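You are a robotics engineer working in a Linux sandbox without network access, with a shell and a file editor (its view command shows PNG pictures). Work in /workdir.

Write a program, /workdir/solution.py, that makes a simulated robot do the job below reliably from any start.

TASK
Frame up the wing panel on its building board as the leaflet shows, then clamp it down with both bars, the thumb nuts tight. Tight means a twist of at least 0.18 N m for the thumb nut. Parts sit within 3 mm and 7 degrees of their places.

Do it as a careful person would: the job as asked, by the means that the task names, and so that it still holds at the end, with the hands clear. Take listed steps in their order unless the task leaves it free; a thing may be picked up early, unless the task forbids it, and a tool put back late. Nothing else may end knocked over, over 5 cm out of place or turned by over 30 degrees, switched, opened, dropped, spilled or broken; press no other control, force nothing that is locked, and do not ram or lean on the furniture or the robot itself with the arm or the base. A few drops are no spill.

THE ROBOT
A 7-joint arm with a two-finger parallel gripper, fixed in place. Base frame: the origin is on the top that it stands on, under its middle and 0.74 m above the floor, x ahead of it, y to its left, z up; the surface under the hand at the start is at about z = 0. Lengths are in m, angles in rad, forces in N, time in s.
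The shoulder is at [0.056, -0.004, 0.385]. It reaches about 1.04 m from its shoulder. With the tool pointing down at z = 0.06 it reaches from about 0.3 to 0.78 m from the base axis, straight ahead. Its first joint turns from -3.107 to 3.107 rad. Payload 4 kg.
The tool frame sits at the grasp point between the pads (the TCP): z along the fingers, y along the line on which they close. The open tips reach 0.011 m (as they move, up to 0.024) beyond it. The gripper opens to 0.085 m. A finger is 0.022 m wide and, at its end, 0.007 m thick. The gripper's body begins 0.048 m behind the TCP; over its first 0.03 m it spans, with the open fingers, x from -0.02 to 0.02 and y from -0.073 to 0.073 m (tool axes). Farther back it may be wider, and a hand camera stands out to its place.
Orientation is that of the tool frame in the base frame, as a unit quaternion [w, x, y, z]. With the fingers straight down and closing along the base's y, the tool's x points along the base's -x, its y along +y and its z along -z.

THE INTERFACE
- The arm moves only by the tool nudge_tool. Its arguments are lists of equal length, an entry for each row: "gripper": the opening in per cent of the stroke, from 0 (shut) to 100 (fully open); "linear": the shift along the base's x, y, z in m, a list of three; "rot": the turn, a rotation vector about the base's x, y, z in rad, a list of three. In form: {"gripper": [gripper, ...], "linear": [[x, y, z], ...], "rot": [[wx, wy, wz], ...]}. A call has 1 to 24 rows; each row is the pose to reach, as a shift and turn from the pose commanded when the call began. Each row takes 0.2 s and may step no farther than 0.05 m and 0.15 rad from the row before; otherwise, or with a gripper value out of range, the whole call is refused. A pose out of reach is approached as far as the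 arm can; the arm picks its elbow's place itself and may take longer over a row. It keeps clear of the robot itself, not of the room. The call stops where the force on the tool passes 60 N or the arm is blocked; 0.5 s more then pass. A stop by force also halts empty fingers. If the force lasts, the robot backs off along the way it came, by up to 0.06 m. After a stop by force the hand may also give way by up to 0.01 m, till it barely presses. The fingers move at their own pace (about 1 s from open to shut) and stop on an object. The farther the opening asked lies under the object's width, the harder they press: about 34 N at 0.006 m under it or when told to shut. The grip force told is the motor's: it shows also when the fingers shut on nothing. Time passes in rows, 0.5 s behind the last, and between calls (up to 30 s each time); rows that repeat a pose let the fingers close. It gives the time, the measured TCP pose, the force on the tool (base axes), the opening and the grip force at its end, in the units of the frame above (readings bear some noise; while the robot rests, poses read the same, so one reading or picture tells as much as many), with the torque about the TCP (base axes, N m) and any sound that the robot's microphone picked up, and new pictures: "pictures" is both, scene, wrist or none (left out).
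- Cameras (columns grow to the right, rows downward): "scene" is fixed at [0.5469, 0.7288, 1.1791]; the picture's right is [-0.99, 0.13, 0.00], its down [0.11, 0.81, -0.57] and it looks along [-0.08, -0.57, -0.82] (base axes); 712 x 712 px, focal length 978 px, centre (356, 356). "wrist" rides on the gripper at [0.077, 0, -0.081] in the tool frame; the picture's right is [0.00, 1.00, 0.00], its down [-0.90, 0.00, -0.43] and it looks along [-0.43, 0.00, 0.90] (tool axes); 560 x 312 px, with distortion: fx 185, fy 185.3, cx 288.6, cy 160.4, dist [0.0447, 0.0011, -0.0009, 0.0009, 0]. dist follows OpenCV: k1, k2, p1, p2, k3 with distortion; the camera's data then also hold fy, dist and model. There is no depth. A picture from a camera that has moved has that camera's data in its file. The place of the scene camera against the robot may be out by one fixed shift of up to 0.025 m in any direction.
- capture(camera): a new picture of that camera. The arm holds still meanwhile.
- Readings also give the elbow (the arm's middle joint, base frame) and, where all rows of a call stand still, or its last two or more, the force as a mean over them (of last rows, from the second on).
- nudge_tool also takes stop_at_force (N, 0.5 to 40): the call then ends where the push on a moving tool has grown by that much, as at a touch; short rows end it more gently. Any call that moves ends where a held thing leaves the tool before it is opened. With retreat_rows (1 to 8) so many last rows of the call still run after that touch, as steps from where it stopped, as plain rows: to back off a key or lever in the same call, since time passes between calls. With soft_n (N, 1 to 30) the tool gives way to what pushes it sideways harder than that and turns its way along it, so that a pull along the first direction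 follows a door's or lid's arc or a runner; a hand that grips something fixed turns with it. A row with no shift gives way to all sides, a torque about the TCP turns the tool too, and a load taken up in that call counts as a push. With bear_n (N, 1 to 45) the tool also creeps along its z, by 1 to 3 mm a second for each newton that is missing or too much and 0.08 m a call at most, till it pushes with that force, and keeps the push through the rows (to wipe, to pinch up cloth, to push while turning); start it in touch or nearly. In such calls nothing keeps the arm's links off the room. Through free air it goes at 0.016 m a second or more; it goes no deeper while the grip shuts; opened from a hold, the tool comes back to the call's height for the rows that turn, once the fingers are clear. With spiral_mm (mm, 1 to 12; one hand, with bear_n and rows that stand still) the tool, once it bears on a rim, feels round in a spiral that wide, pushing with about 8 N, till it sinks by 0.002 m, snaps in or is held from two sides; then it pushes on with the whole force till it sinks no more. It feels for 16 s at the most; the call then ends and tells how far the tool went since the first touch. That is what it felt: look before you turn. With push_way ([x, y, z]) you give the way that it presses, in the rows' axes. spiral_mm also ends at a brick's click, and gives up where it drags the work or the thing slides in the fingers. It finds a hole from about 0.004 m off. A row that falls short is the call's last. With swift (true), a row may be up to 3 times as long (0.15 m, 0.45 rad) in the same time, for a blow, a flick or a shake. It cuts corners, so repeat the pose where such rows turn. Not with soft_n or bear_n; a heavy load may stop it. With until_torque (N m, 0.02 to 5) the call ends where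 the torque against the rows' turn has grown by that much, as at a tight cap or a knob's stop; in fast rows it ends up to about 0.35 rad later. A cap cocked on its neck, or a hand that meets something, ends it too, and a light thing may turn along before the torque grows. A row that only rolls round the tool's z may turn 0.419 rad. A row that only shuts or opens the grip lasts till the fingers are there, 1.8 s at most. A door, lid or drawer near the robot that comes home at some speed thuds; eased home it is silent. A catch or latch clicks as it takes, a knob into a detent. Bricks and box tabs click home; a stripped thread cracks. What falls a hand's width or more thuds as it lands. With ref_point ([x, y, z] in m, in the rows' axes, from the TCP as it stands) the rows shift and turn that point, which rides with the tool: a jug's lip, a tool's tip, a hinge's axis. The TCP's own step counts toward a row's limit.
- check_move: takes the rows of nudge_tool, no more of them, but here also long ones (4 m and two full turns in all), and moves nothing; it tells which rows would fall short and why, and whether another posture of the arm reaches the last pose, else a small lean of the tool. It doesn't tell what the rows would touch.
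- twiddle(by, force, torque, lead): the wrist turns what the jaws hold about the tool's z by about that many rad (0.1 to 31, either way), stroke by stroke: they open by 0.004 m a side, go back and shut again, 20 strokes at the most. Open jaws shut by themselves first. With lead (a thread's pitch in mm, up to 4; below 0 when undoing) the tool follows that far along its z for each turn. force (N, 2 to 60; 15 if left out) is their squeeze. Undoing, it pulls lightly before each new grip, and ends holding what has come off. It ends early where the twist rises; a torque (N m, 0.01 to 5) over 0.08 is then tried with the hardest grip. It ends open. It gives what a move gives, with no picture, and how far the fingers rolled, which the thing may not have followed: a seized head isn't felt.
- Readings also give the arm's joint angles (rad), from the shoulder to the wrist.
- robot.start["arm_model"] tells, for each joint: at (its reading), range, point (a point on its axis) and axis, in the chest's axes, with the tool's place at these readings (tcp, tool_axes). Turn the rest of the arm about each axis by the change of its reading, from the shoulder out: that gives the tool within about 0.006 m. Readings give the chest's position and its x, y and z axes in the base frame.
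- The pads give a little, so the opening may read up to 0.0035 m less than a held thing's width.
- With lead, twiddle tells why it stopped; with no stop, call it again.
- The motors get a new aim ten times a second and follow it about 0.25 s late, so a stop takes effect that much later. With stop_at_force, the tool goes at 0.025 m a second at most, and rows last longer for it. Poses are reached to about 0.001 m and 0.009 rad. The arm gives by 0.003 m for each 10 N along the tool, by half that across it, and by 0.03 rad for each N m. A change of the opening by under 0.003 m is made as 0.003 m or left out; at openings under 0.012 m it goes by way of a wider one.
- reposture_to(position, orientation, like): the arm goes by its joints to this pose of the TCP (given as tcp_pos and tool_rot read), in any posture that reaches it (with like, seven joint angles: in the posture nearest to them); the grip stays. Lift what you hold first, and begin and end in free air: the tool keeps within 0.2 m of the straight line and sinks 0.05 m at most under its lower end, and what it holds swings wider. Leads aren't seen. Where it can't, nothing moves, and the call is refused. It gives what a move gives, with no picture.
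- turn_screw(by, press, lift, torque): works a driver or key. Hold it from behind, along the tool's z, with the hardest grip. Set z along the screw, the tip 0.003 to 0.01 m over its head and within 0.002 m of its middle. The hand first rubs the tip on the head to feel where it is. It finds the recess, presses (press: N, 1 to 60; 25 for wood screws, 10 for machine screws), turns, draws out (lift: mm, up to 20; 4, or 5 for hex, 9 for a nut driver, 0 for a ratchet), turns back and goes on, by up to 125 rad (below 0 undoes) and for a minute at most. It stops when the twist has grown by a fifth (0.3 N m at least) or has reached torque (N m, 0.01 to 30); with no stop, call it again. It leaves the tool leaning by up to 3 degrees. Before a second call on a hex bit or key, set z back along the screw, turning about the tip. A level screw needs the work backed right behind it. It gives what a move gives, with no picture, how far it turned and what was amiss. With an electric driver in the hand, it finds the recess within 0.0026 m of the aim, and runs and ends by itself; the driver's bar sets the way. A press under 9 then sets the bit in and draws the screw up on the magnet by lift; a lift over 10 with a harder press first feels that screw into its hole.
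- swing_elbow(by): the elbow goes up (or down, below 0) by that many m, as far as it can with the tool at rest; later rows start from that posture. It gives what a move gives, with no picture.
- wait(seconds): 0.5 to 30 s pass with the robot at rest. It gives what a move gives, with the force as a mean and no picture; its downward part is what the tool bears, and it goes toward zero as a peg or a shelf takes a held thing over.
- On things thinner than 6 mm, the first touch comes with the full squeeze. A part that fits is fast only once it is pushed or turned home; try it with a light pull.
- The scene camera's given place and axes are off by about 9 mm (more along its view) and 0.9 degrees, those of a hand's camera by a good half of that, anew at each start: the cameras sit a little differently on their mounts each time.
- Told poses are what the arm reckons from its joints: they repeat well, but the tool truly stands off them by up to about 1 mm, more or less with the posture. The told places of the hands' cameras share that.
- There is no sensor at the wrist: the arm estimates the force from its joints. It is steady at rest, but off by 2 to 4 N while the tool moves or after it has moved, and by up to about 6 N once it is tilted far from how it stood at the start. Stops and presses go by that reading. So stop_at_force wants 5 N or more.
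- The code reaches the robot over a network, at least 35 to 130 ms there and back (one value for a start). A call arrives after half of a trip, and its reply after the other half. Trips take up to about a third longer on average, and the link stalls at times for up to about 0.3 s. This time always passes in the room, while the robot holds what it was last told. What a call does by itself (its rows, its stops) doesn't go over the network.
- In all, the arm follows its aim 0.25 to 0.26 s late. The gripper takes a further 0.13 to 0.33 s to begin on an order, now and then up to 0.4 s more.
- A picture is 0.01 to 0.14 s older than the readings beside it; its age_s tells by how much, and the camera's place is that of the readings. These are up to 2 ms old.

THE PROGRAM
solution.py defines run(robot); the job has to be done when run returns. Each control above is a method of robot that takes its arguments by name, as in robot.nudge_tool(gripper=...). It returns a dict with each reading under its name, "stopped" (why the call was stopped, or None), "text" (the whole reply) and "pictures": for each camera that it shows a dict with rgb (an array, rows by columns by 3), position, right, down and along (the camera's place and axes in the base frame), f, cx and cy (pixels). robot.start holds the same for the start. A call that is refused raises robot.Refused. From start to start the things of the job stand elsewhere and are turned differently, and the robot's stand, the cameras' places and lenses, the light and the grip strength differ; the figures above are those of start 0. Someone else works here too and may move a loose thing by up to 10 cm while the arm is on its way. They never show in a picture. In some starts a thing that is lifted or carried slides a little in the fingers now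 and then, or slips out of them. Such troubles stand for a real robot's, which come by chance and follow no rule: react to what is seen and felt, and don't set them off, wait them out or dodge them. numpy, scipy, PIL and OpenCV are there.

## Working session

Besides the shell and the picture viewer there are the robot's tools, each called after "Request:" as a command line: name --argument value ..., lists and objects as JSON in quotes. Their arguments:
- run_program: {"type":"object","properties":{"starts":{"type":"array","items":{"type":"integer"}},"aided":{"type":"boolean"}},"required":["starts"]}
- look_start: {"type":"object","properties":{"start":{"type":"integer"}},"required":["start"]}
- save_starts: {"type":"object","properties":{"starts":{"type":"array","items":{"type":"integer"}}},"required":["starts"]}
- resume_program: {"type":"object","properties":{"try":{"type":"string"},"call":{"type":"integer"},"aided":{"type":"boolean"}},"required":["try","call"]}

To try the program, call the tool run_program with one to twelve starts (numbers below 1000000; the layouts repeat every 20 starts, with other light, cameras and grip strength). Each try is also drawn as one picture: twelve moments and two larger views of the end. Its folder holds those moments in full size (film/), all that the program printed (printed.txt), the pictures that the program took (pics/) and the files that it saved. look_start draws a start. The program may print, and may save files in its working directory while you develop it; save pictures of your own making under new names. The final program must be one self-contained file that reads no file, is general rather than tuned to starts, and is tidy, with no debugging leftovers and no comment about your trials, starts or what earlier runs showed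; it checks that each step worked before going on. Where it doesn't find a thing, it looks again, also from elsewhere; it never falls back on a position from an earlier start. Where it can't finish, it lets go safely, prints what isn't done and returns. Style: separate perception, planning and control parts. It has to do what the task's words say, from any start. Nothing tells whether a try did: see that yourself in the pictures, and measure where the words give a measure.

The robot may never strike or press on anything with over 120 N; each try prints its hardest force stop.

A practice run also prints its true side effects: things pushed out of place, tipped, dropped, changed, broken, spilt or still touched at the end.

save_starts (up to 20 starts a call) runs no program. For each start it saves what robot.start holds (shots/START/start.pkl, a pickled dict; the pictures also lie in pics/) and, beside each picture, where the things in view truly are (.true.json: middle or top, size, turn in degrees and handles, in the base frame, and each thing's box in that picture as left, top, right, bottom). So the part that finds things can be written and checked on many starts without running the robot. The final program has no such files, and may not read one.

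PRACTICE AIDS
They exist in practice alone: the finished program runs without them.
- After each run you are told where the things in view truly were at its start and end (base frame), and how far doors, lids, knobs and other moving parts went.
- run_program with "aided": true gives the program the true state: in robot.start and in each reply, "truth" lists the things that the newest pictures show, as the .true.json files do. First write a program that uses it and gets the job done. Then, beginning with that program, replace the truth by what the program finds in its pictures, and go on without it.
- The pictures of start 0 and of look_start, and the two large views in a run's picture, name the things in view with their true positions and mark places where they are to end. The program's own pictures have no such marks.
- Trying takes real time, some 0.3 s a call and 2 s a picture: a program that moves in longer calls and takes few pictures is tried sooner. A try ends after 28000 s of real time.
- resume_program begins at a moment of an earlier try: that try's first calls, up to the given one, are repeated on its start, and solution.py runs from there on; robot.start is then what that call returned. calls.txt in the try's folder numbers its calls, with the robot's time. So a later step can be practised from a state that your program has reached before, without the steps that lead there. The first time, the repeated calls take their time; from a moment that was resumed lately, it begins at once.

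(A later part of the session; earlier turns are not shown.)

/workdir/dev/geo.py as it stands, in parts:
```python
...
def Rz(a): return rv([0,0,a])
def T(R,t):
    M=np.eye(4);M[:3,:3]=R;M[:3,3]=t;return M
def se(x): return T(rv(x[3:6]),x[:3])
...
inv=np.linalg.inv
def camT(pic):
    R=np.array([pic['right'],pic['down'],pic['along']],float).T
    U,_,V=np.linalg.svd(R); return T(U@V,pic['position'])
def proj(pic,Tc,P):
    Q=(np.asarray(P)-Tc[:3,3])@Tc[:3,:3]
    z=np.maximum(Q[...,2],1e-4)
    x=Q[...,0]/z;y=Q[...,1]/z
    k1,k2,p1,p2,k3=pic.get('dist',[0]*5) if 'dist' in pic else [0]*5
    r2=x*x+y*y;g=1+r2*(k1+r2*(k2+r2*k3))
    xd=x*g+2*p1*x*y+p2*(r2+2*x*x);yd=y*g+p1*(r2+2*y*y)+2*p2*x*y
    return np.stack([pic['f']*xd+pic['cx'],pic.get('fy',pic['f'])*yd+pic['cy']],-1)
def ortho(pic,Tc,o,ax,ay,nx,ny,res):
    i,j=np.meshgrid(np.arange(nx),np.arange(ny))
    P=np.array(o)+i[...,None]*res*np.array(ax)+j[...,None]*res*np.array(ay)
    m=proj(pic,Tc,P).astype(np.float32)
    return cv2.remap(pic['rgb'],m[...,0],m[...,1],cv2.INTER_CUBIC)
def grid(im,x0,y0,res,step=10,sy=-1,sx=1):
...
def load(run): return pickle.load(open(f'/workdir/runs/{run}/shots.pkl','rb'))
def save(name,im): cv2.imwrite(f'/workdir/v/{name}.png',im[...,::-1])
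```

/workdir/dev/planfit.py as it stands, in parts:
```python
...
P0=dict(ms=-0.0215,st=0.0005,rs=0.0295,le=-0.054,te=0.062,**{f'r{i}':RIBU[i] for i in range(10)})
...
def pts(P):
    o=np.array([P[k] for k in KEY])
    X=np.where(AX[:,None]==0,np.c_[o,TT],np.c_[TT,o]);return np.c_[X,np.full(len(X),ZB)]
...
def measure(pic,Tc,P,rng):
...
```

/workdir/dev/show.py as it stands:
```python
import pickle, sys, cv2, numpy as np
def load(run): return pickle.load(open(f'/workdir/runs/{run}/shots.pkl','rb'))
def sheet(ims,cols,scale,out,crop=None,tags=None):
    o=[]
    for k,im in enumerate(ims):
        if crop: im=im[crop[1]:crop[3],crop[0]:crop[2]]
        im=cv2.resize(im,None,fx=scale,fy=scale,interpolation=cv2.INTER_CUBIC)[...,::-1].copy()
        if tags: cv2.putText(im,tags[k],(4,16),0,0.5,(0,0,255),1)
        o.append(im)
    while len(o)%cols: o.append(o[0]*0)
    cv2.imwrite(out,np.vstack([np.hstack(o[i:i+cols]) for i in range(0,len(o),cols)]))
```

View /workdir/v/a.png

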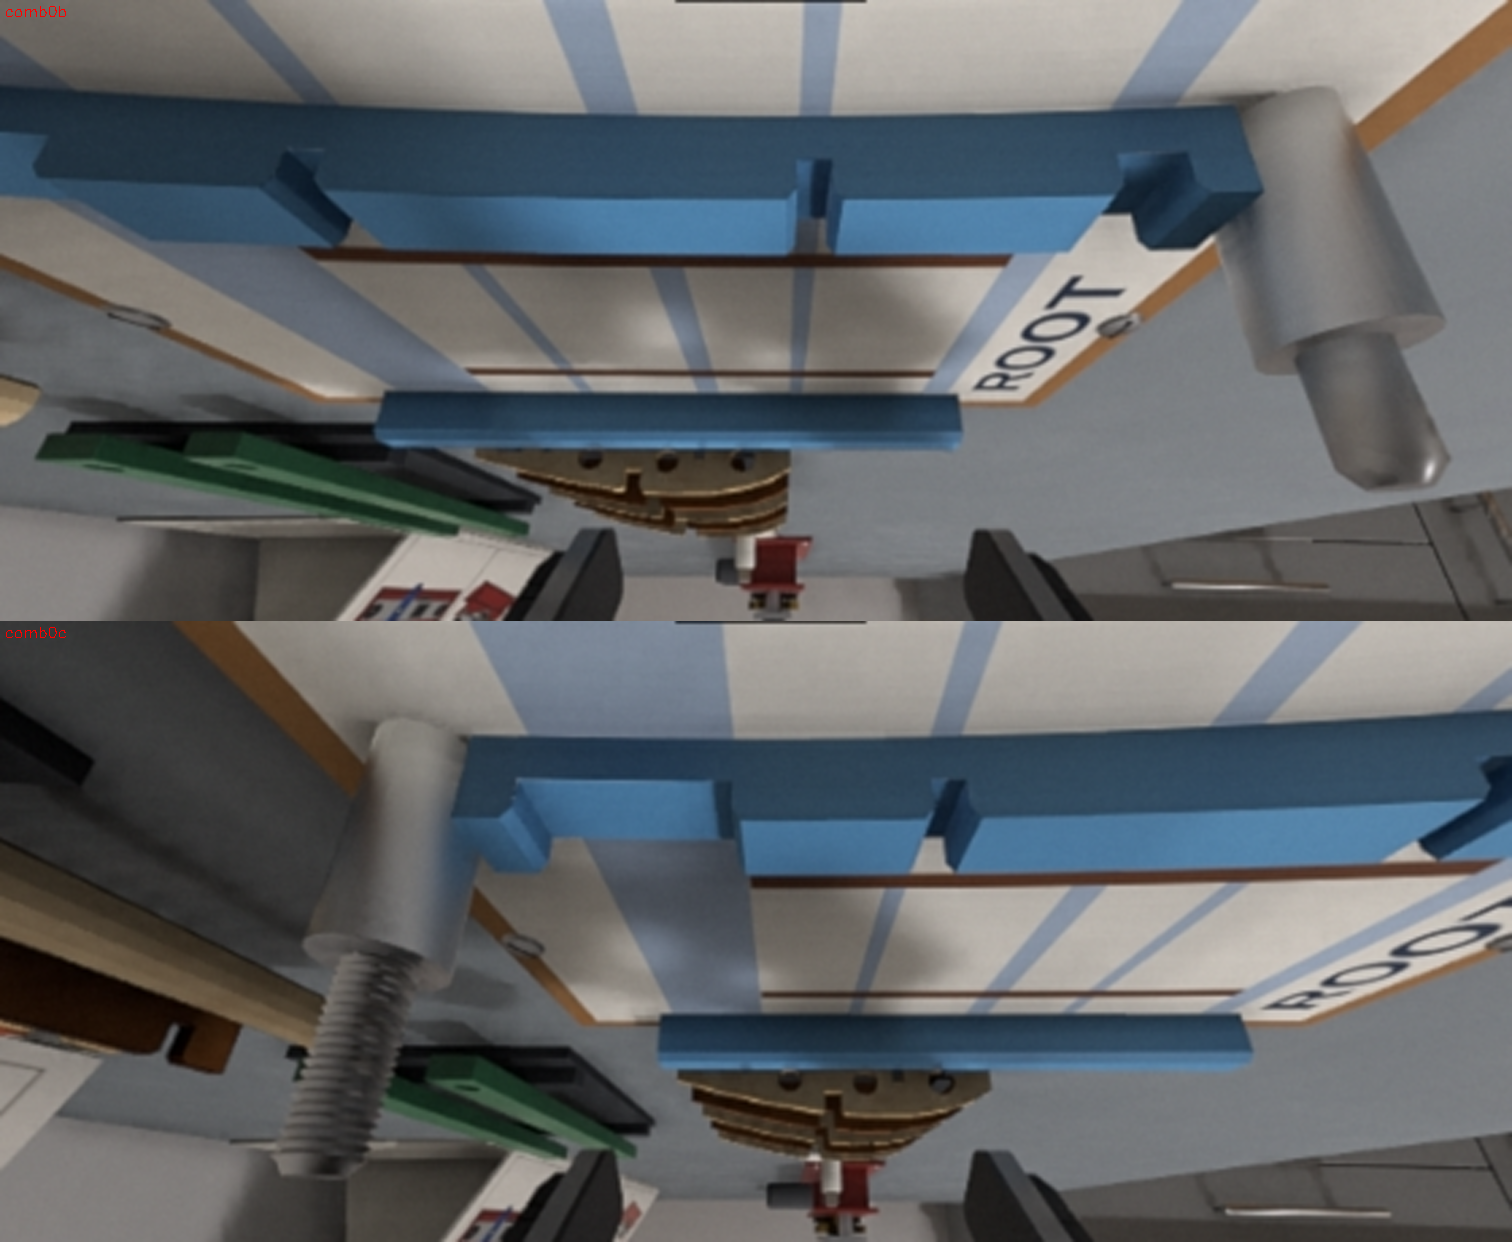

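View /workdir/v/b.png

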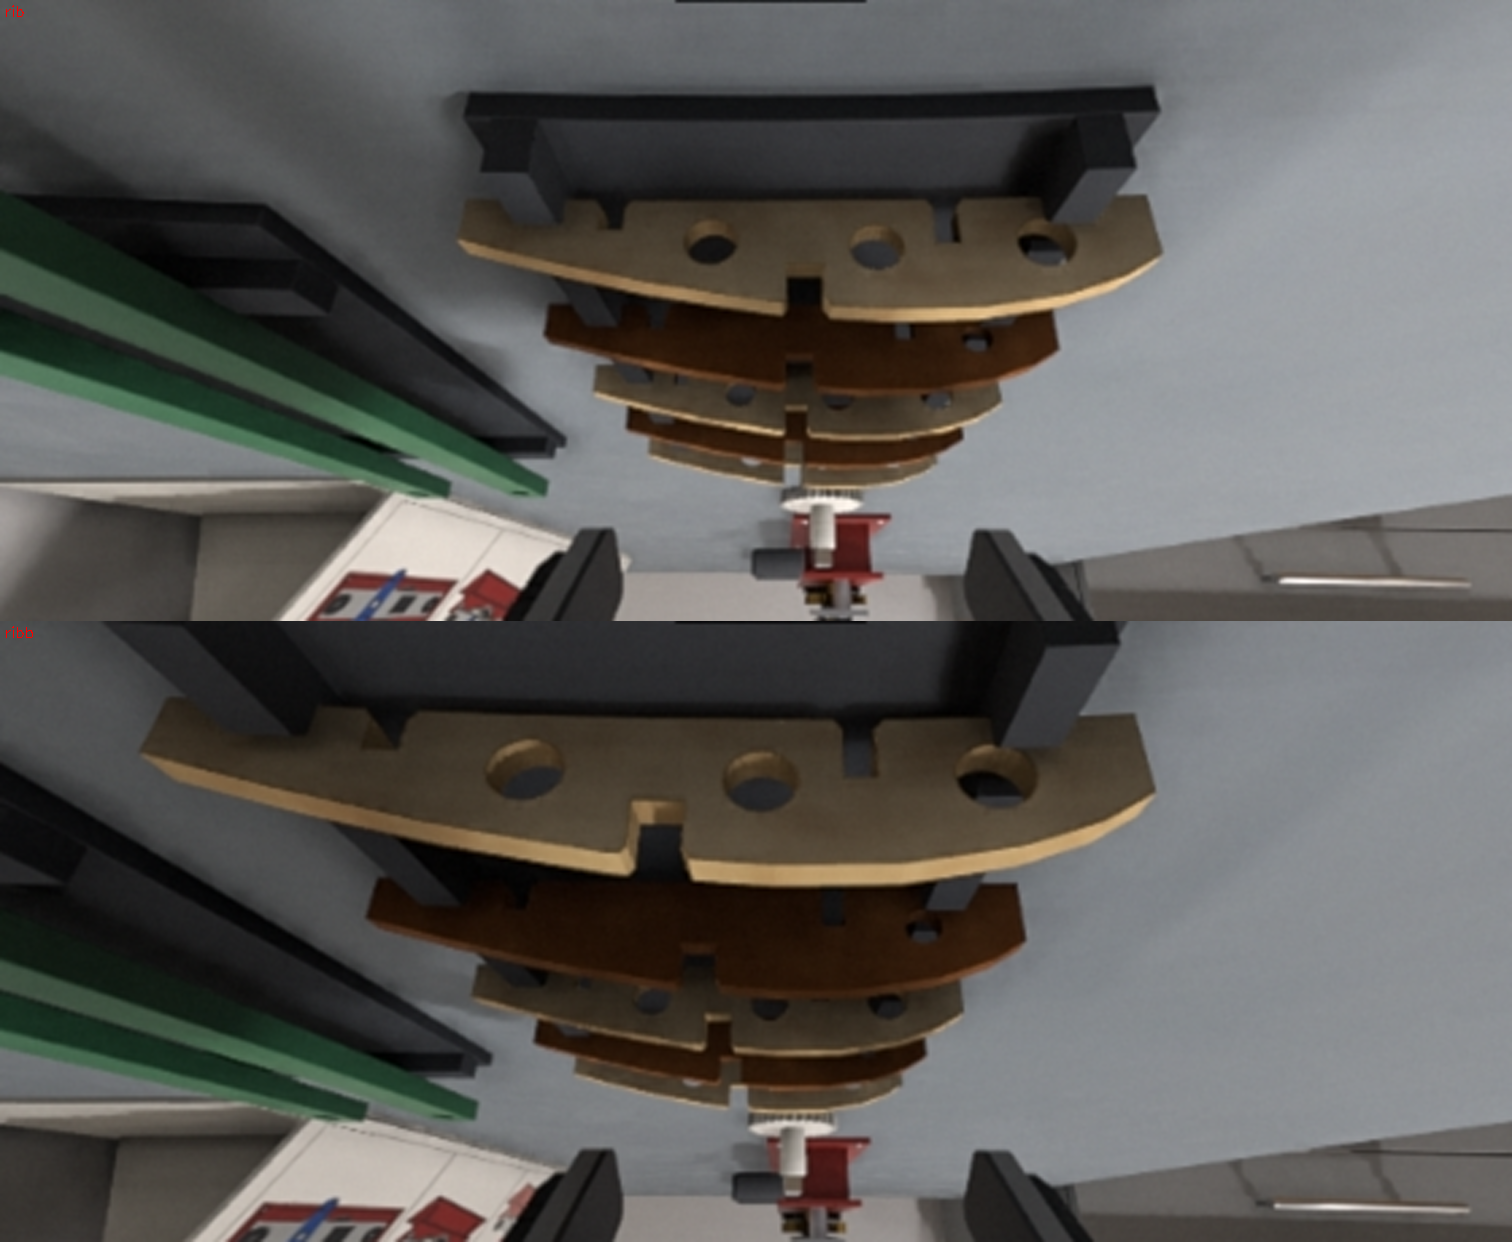

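View /workdir/v/c.png

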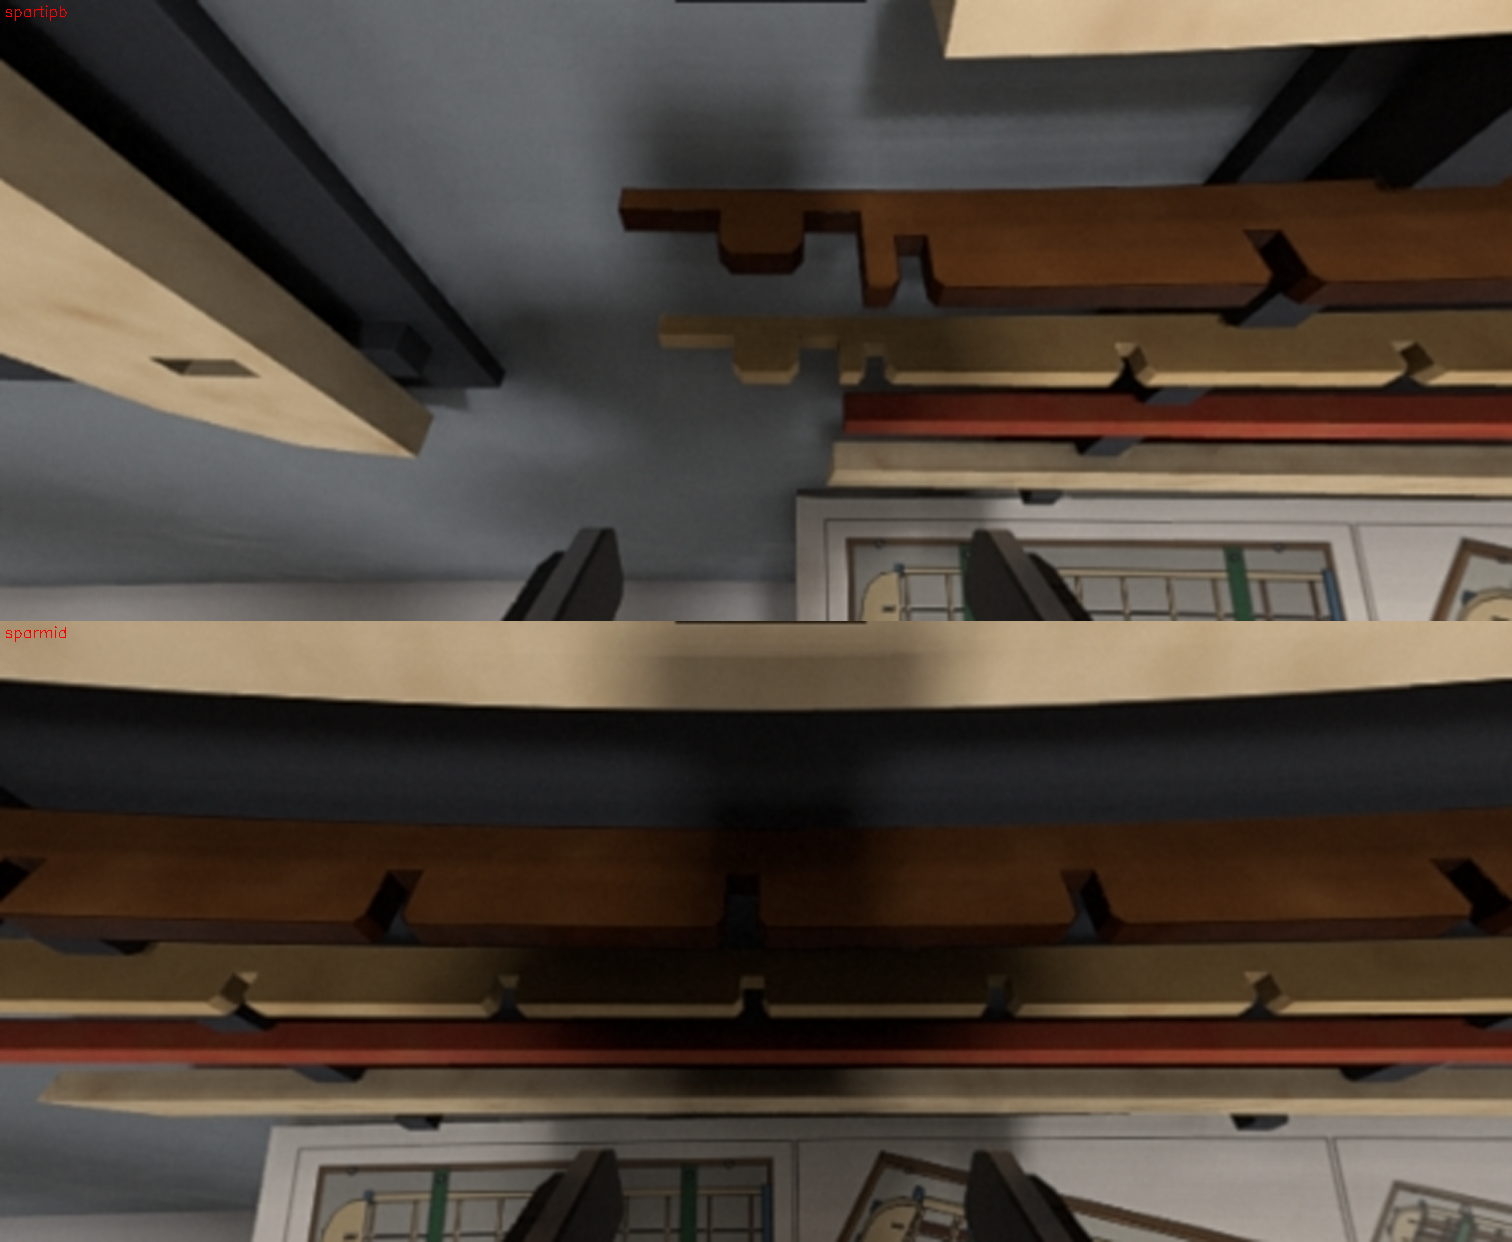

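```bash
cd /workdir/dev && sed -i "s/^P0=dict(.*/P0=dict(ms=-0.021,st=0.0,rs=0.029,le=-0.054,te=0.0622,**{f'r{i}':RIBU[i] for i in range(10)})/" planfit.py && cat > cal.py <<'E'
from planfit import *
import json,sys
def Wof(i):
    Tt=json.load(open(f'/workdir/shots/{i%20}/pics/000_scene.true.json'))['things']
    m=[t for t in Tt if t['name']=='main spar'][0]
    return T(Rz(np.radians(m['yaw'])),[*m['centre'][:2],0])
def calib(S,start,ci=0):
    S=[s for s in S if s['cam']=='wrist']
    TB0=Wof(start)@se(np.array([0.0045,-0.1735,0,0,0,0]))
    x=np.zeros(16)
    model=lambda x,s: inv(TB0@se(x[6:12]))@camT(s['pic'])@se(x[:6])
    intr=lambda pic,x: dict(pic,f=pic['f']*(1+x[12]),fy=pic['fy']*(1+x[13]),cx=pic['cx']+100*x[14],cy=pic['cy']+100*x[15])
    X=pts(P0)
    for rng in (0.009,0.005,0.002,0.0015,0.0015):
        obs=[]
        for s in S:
            ok,m,n=measure(intr(s['pic'],x),model(x,s),P0,rng)
            if ok.sum()>25: obs.append((s,ok,m[ok],n[ok]))
        w=np.r_[np.full(12,10.),np.full(4,1 if ci and rng<0.003 else 1e6)]
        f=lambda x:np.concatenate([((proj(intr(s['pic'],x),model(x,s),X[ok])-m)*n).sum(1) for s,ok,m,n in obs]+[w*x])
        r=least_squares(f,x,loss='cauchy',f_scale=max(0.25,rng*150),x_scale=1e-3,max_nfev=25); x=r.x
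    print(len(r.fun),'med',np.median(abs(r.fun)),'X',1000*x[:6],'B',1000*x[6:12],'K',x[12:])
    return {s['tag']:(intr(s['pic'],x),model(x,s)) for s in S},TB0@se(x[6:12]),x
if __name__=='__main__':
    run=sys.argv[1]; st=int(run.split('start')[1])
    calib(load(run),st,1)
    C,TB,x=calib(load(run),st); pickle.dump((C,TB,x),open(f'cal{run[:3]}.pkl','wb'))
E
python3 cal.py 006_start6; python3 cal.py 004_start7
cat > t2.py <<'E'
from geo import *
C,TB,x=pickle.load(open('cal006.pkl','rb'))
def gam(im): return (255*(im/255.)**0.6).astype(np.uint8)
def side(tag,u,v0,v1,z0,z1,res=0.00008,step=5):
    pic,Tc=C[tag]; return grid(gam(ortho(pic,Tc,[u,v0,z1],[0,1,0],[0,0,-1],int((v1-v0)/res+.5),int((z1-z0)/res+.5),res)),v0,z1,res,step)
def front(tag,v,u0,u1,z0,z1,res=0.00008,step=5):
    pic,Tc=C[tag]; return grid(gam(ortho(pic,Tc,[u0,v,z1],[1,0,0],[0,0,-1],int((u1-u0)/res+.5),int((z1-z0)/res+.5),res)),u0,z1,res,step)
def top(tag,z,u0,u1,v0,v1,res=0.00008,step=5):
    pic,Tc=C[tag]; return grid(gam(ortho(pic,Tc,[u0,v1,z],[1,0,0],[0,-1,0],int((u1-u0)/res+.5),int((v1-v0)/res+.5),res)),u0,v1,res,step)
if __name__=='__main__':
    save('a',np.vstack([top('comb0',0.012,-0.21,-0.09,-0.03,0.0),side('comb0b',-0.126,-0.08,0.04,0.008,0.033),side('comb0c',-0.126,-0.02,0.10,0.008,0.033),side('ribb',-0.243,-0.03,0.09,0.003,0.033)]))
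E
python3 t2.py
```

```text
1598 med 0.08648269664439975 X [-1.7782 -0.8667 -7.0692 -6.2504 -6.1388 -3.7253] B [-0.6649 -0.133   0.7423 -1.0804  1.4416  3.3004] K [ 0.001  -0.0001  0.0041  0.0034]
1601 med 0.0981942944075487 X [-2.0539 -0.8906 -6.9453 -4.5409 -6.409  -3.5639] B [-0.6357 -0.108   0.7493 -0.0892  1.6171  2.9942] K [ 0. -0.  0.  0.]
5343 med 0.10802971324383757 X [-5.1733 -2.0148  1.6196 -3.9274  3.5676 -3.7437] B [-0.1471  0.0001  0.0249 -0.7907  0.324   0.1153] K [ 0.0023  0.0025 -0.0018 -0.0012]
5349 med 0.10784137414341018 X [-4.9729 -1.7546  1.8819 -3.3513  3.4879 -3.8316] B [-0.1692  0.0341  0.1288 -0.8451  0.42    0.1124] K [ 0.  0. -0. -0.]
```

View /workdir/v/a.png

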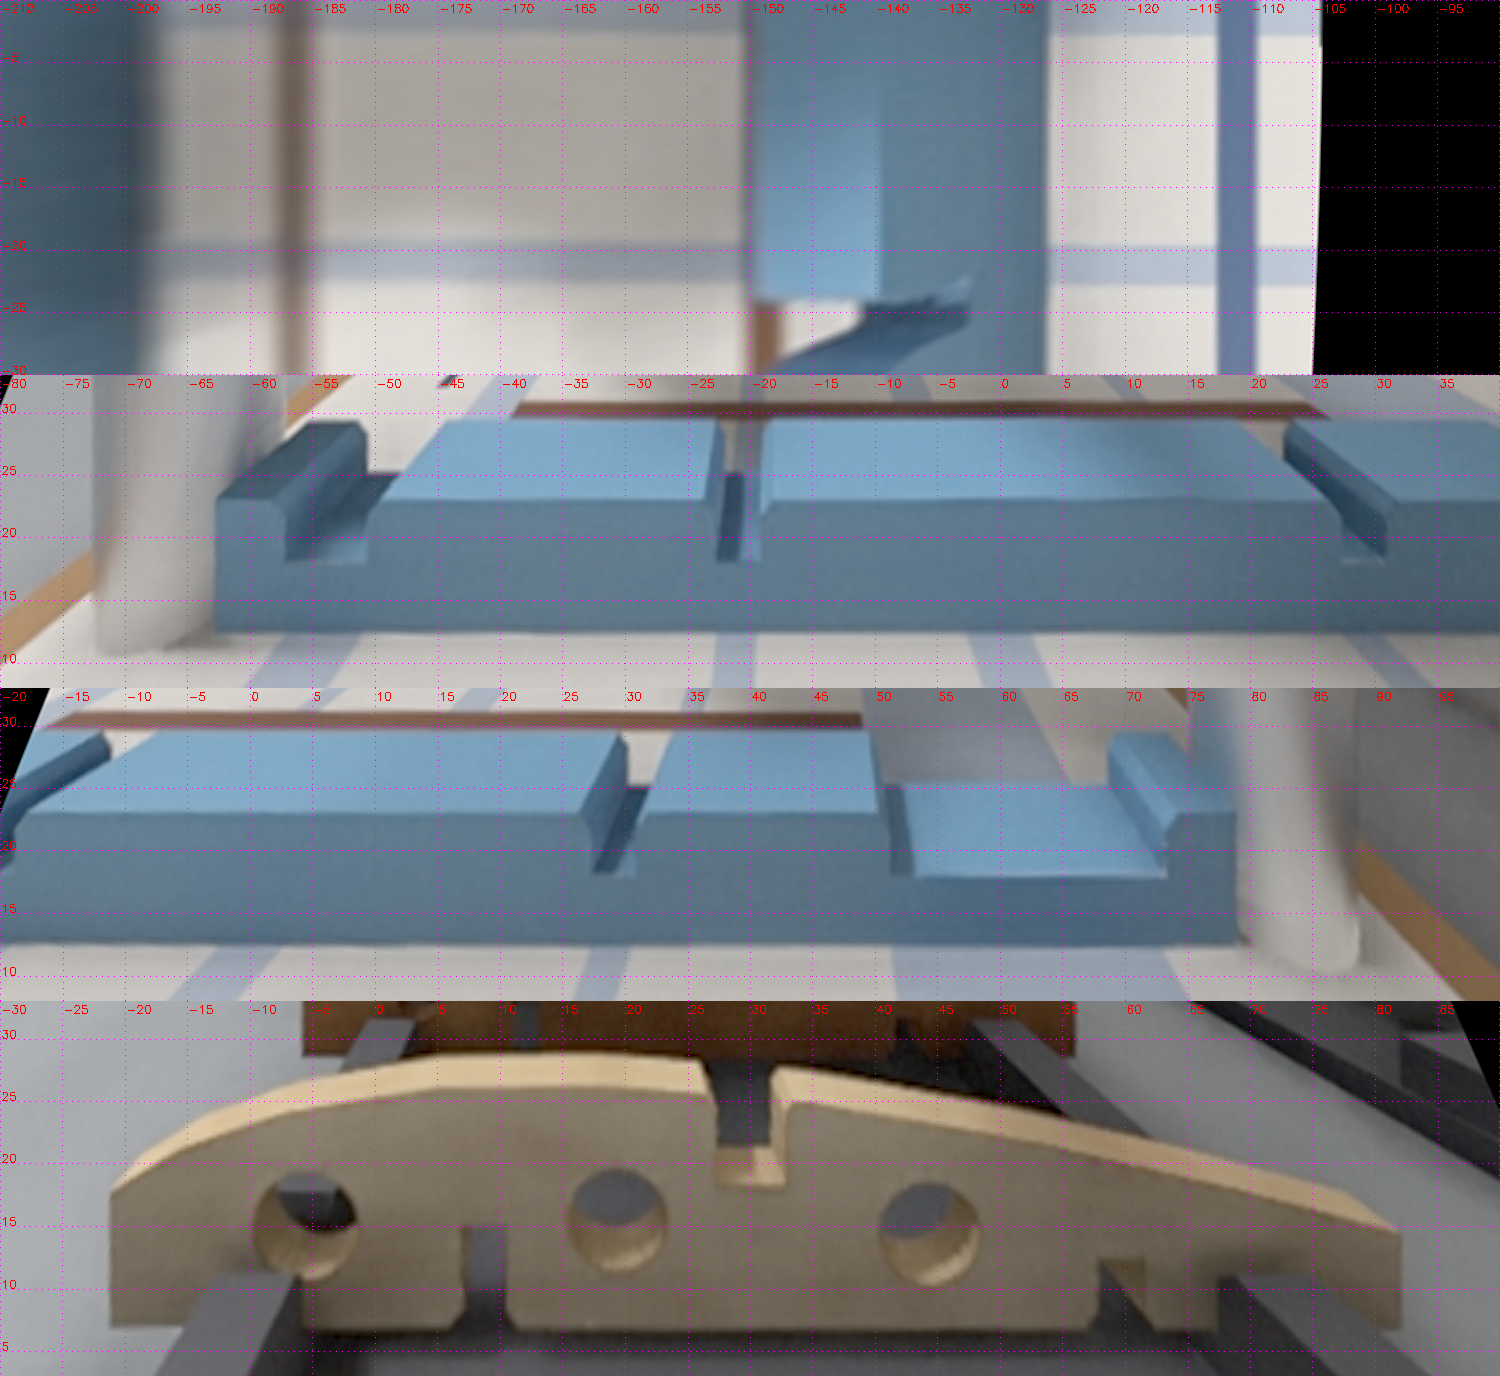

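```bash
cd /workdir/dev && python3 -c "
from t2 import *
V=0.1735
save('a',np.vstack([front('spartipb',V-0.0015,0.08,0.2,0.006,0.033),front('spartipb',V+0.0205,0.08,0.2,0.006,0.03),front('sparroot',V-0.0015,-0.21,-0.09,0.006,0.033),front('sparroot',V+0.0205,-0.21,-0.09,0.006,0.03),side('endsb',0.1565,0.14,0.26,0.003,0.033)]))
save('b',np.vstack([np.hstack([side('comb0b',-0.130,-0.085,-0.045,0.008,0.07),side('comb0c',-0.130,0.06,0.10,0.008,0.07),front('stud',0.0837,-0.15,-0.11,0.008,0.07)]),side('stops',0.1615,-0.07,0.05,0.008,0.033),side('stops',0.1935,-0.04,0.08,0.008,0.033)]))
"
```

```text
(no output)
```

View /workdir/v/a.png

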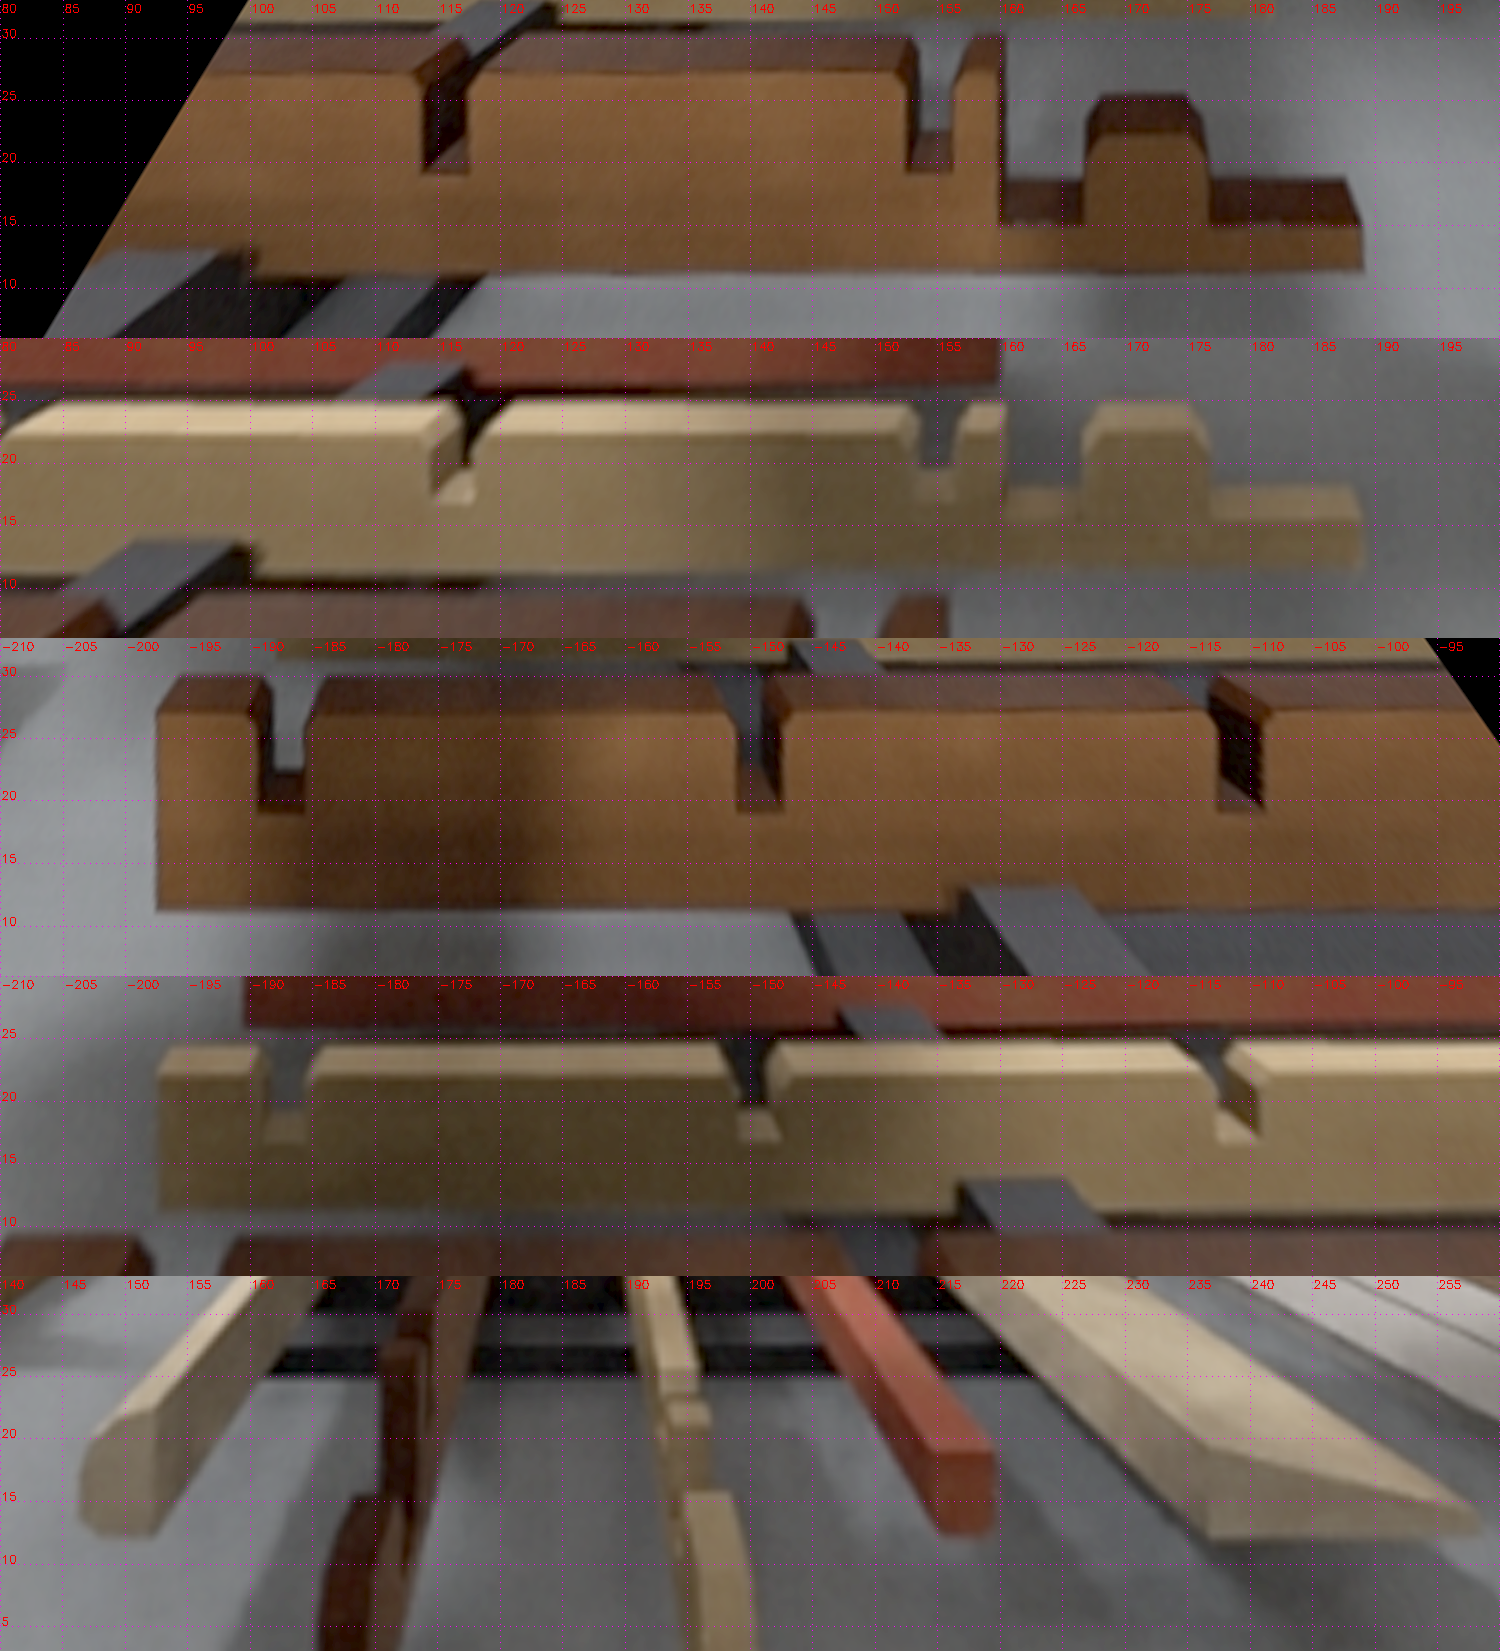

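View /workdir/v/b.png

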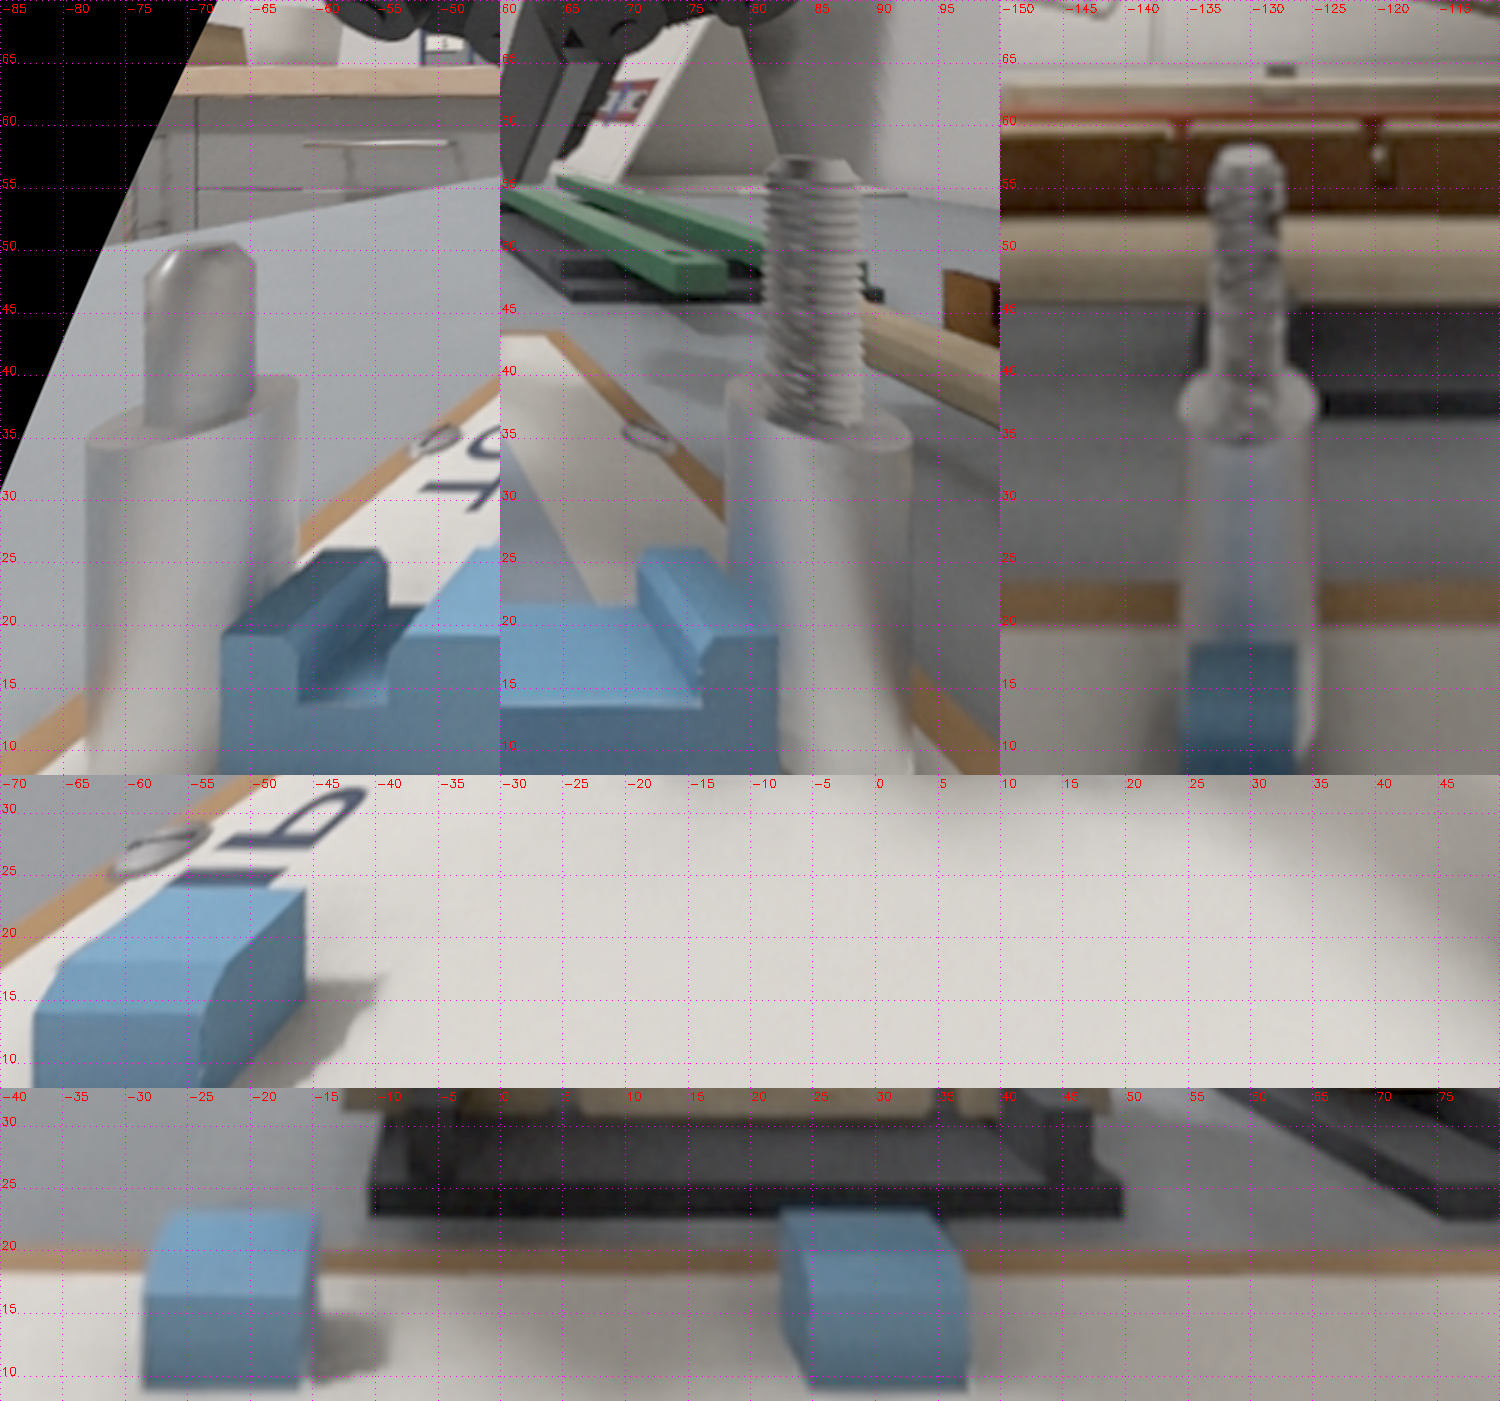

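```bash
cd /workdir/dev && python3 -c "
import t2
from t2 import *
C6=dict(C)
C4,_,_=pickle.load(open('cal004.pkl','rb')); C.update(C4)
r=0.00016
save('a',np.vstack([np.hstack([top('topb_0.3',0.022,0.22,0.34,0.11,0.23,r,10),top('topb_-0.3',0.020,-0.42,-0.30,0.11,0.23,r,10)]),
 np.hstack([top('top_-0.15',0.037,-0.15,-0.11,-0.09,-0.05),top('n_-0.15',0.037,-0.15,-0.11,-0.09,-0.05),top('wb_-0.1',0.037,-0.15,-0.11,0.064,0.104)]),
 np.hstack([top('top_0.15',0.037,0.08,0.12,-0.09,-0.05),top('wb_0.2',0.037,0.08,0.12,0.064,0.104),top('eb_0.1',0.037,0.08,0.12,0.064,0.104)])]))
import sys
from show import sheet
S=load('006_start6')
sheet([S[i]['pic']['rgb'] for i in (1,3,6,16)],2,1,'/workdir/v/b.png')
"
```

```text
(no output)
```

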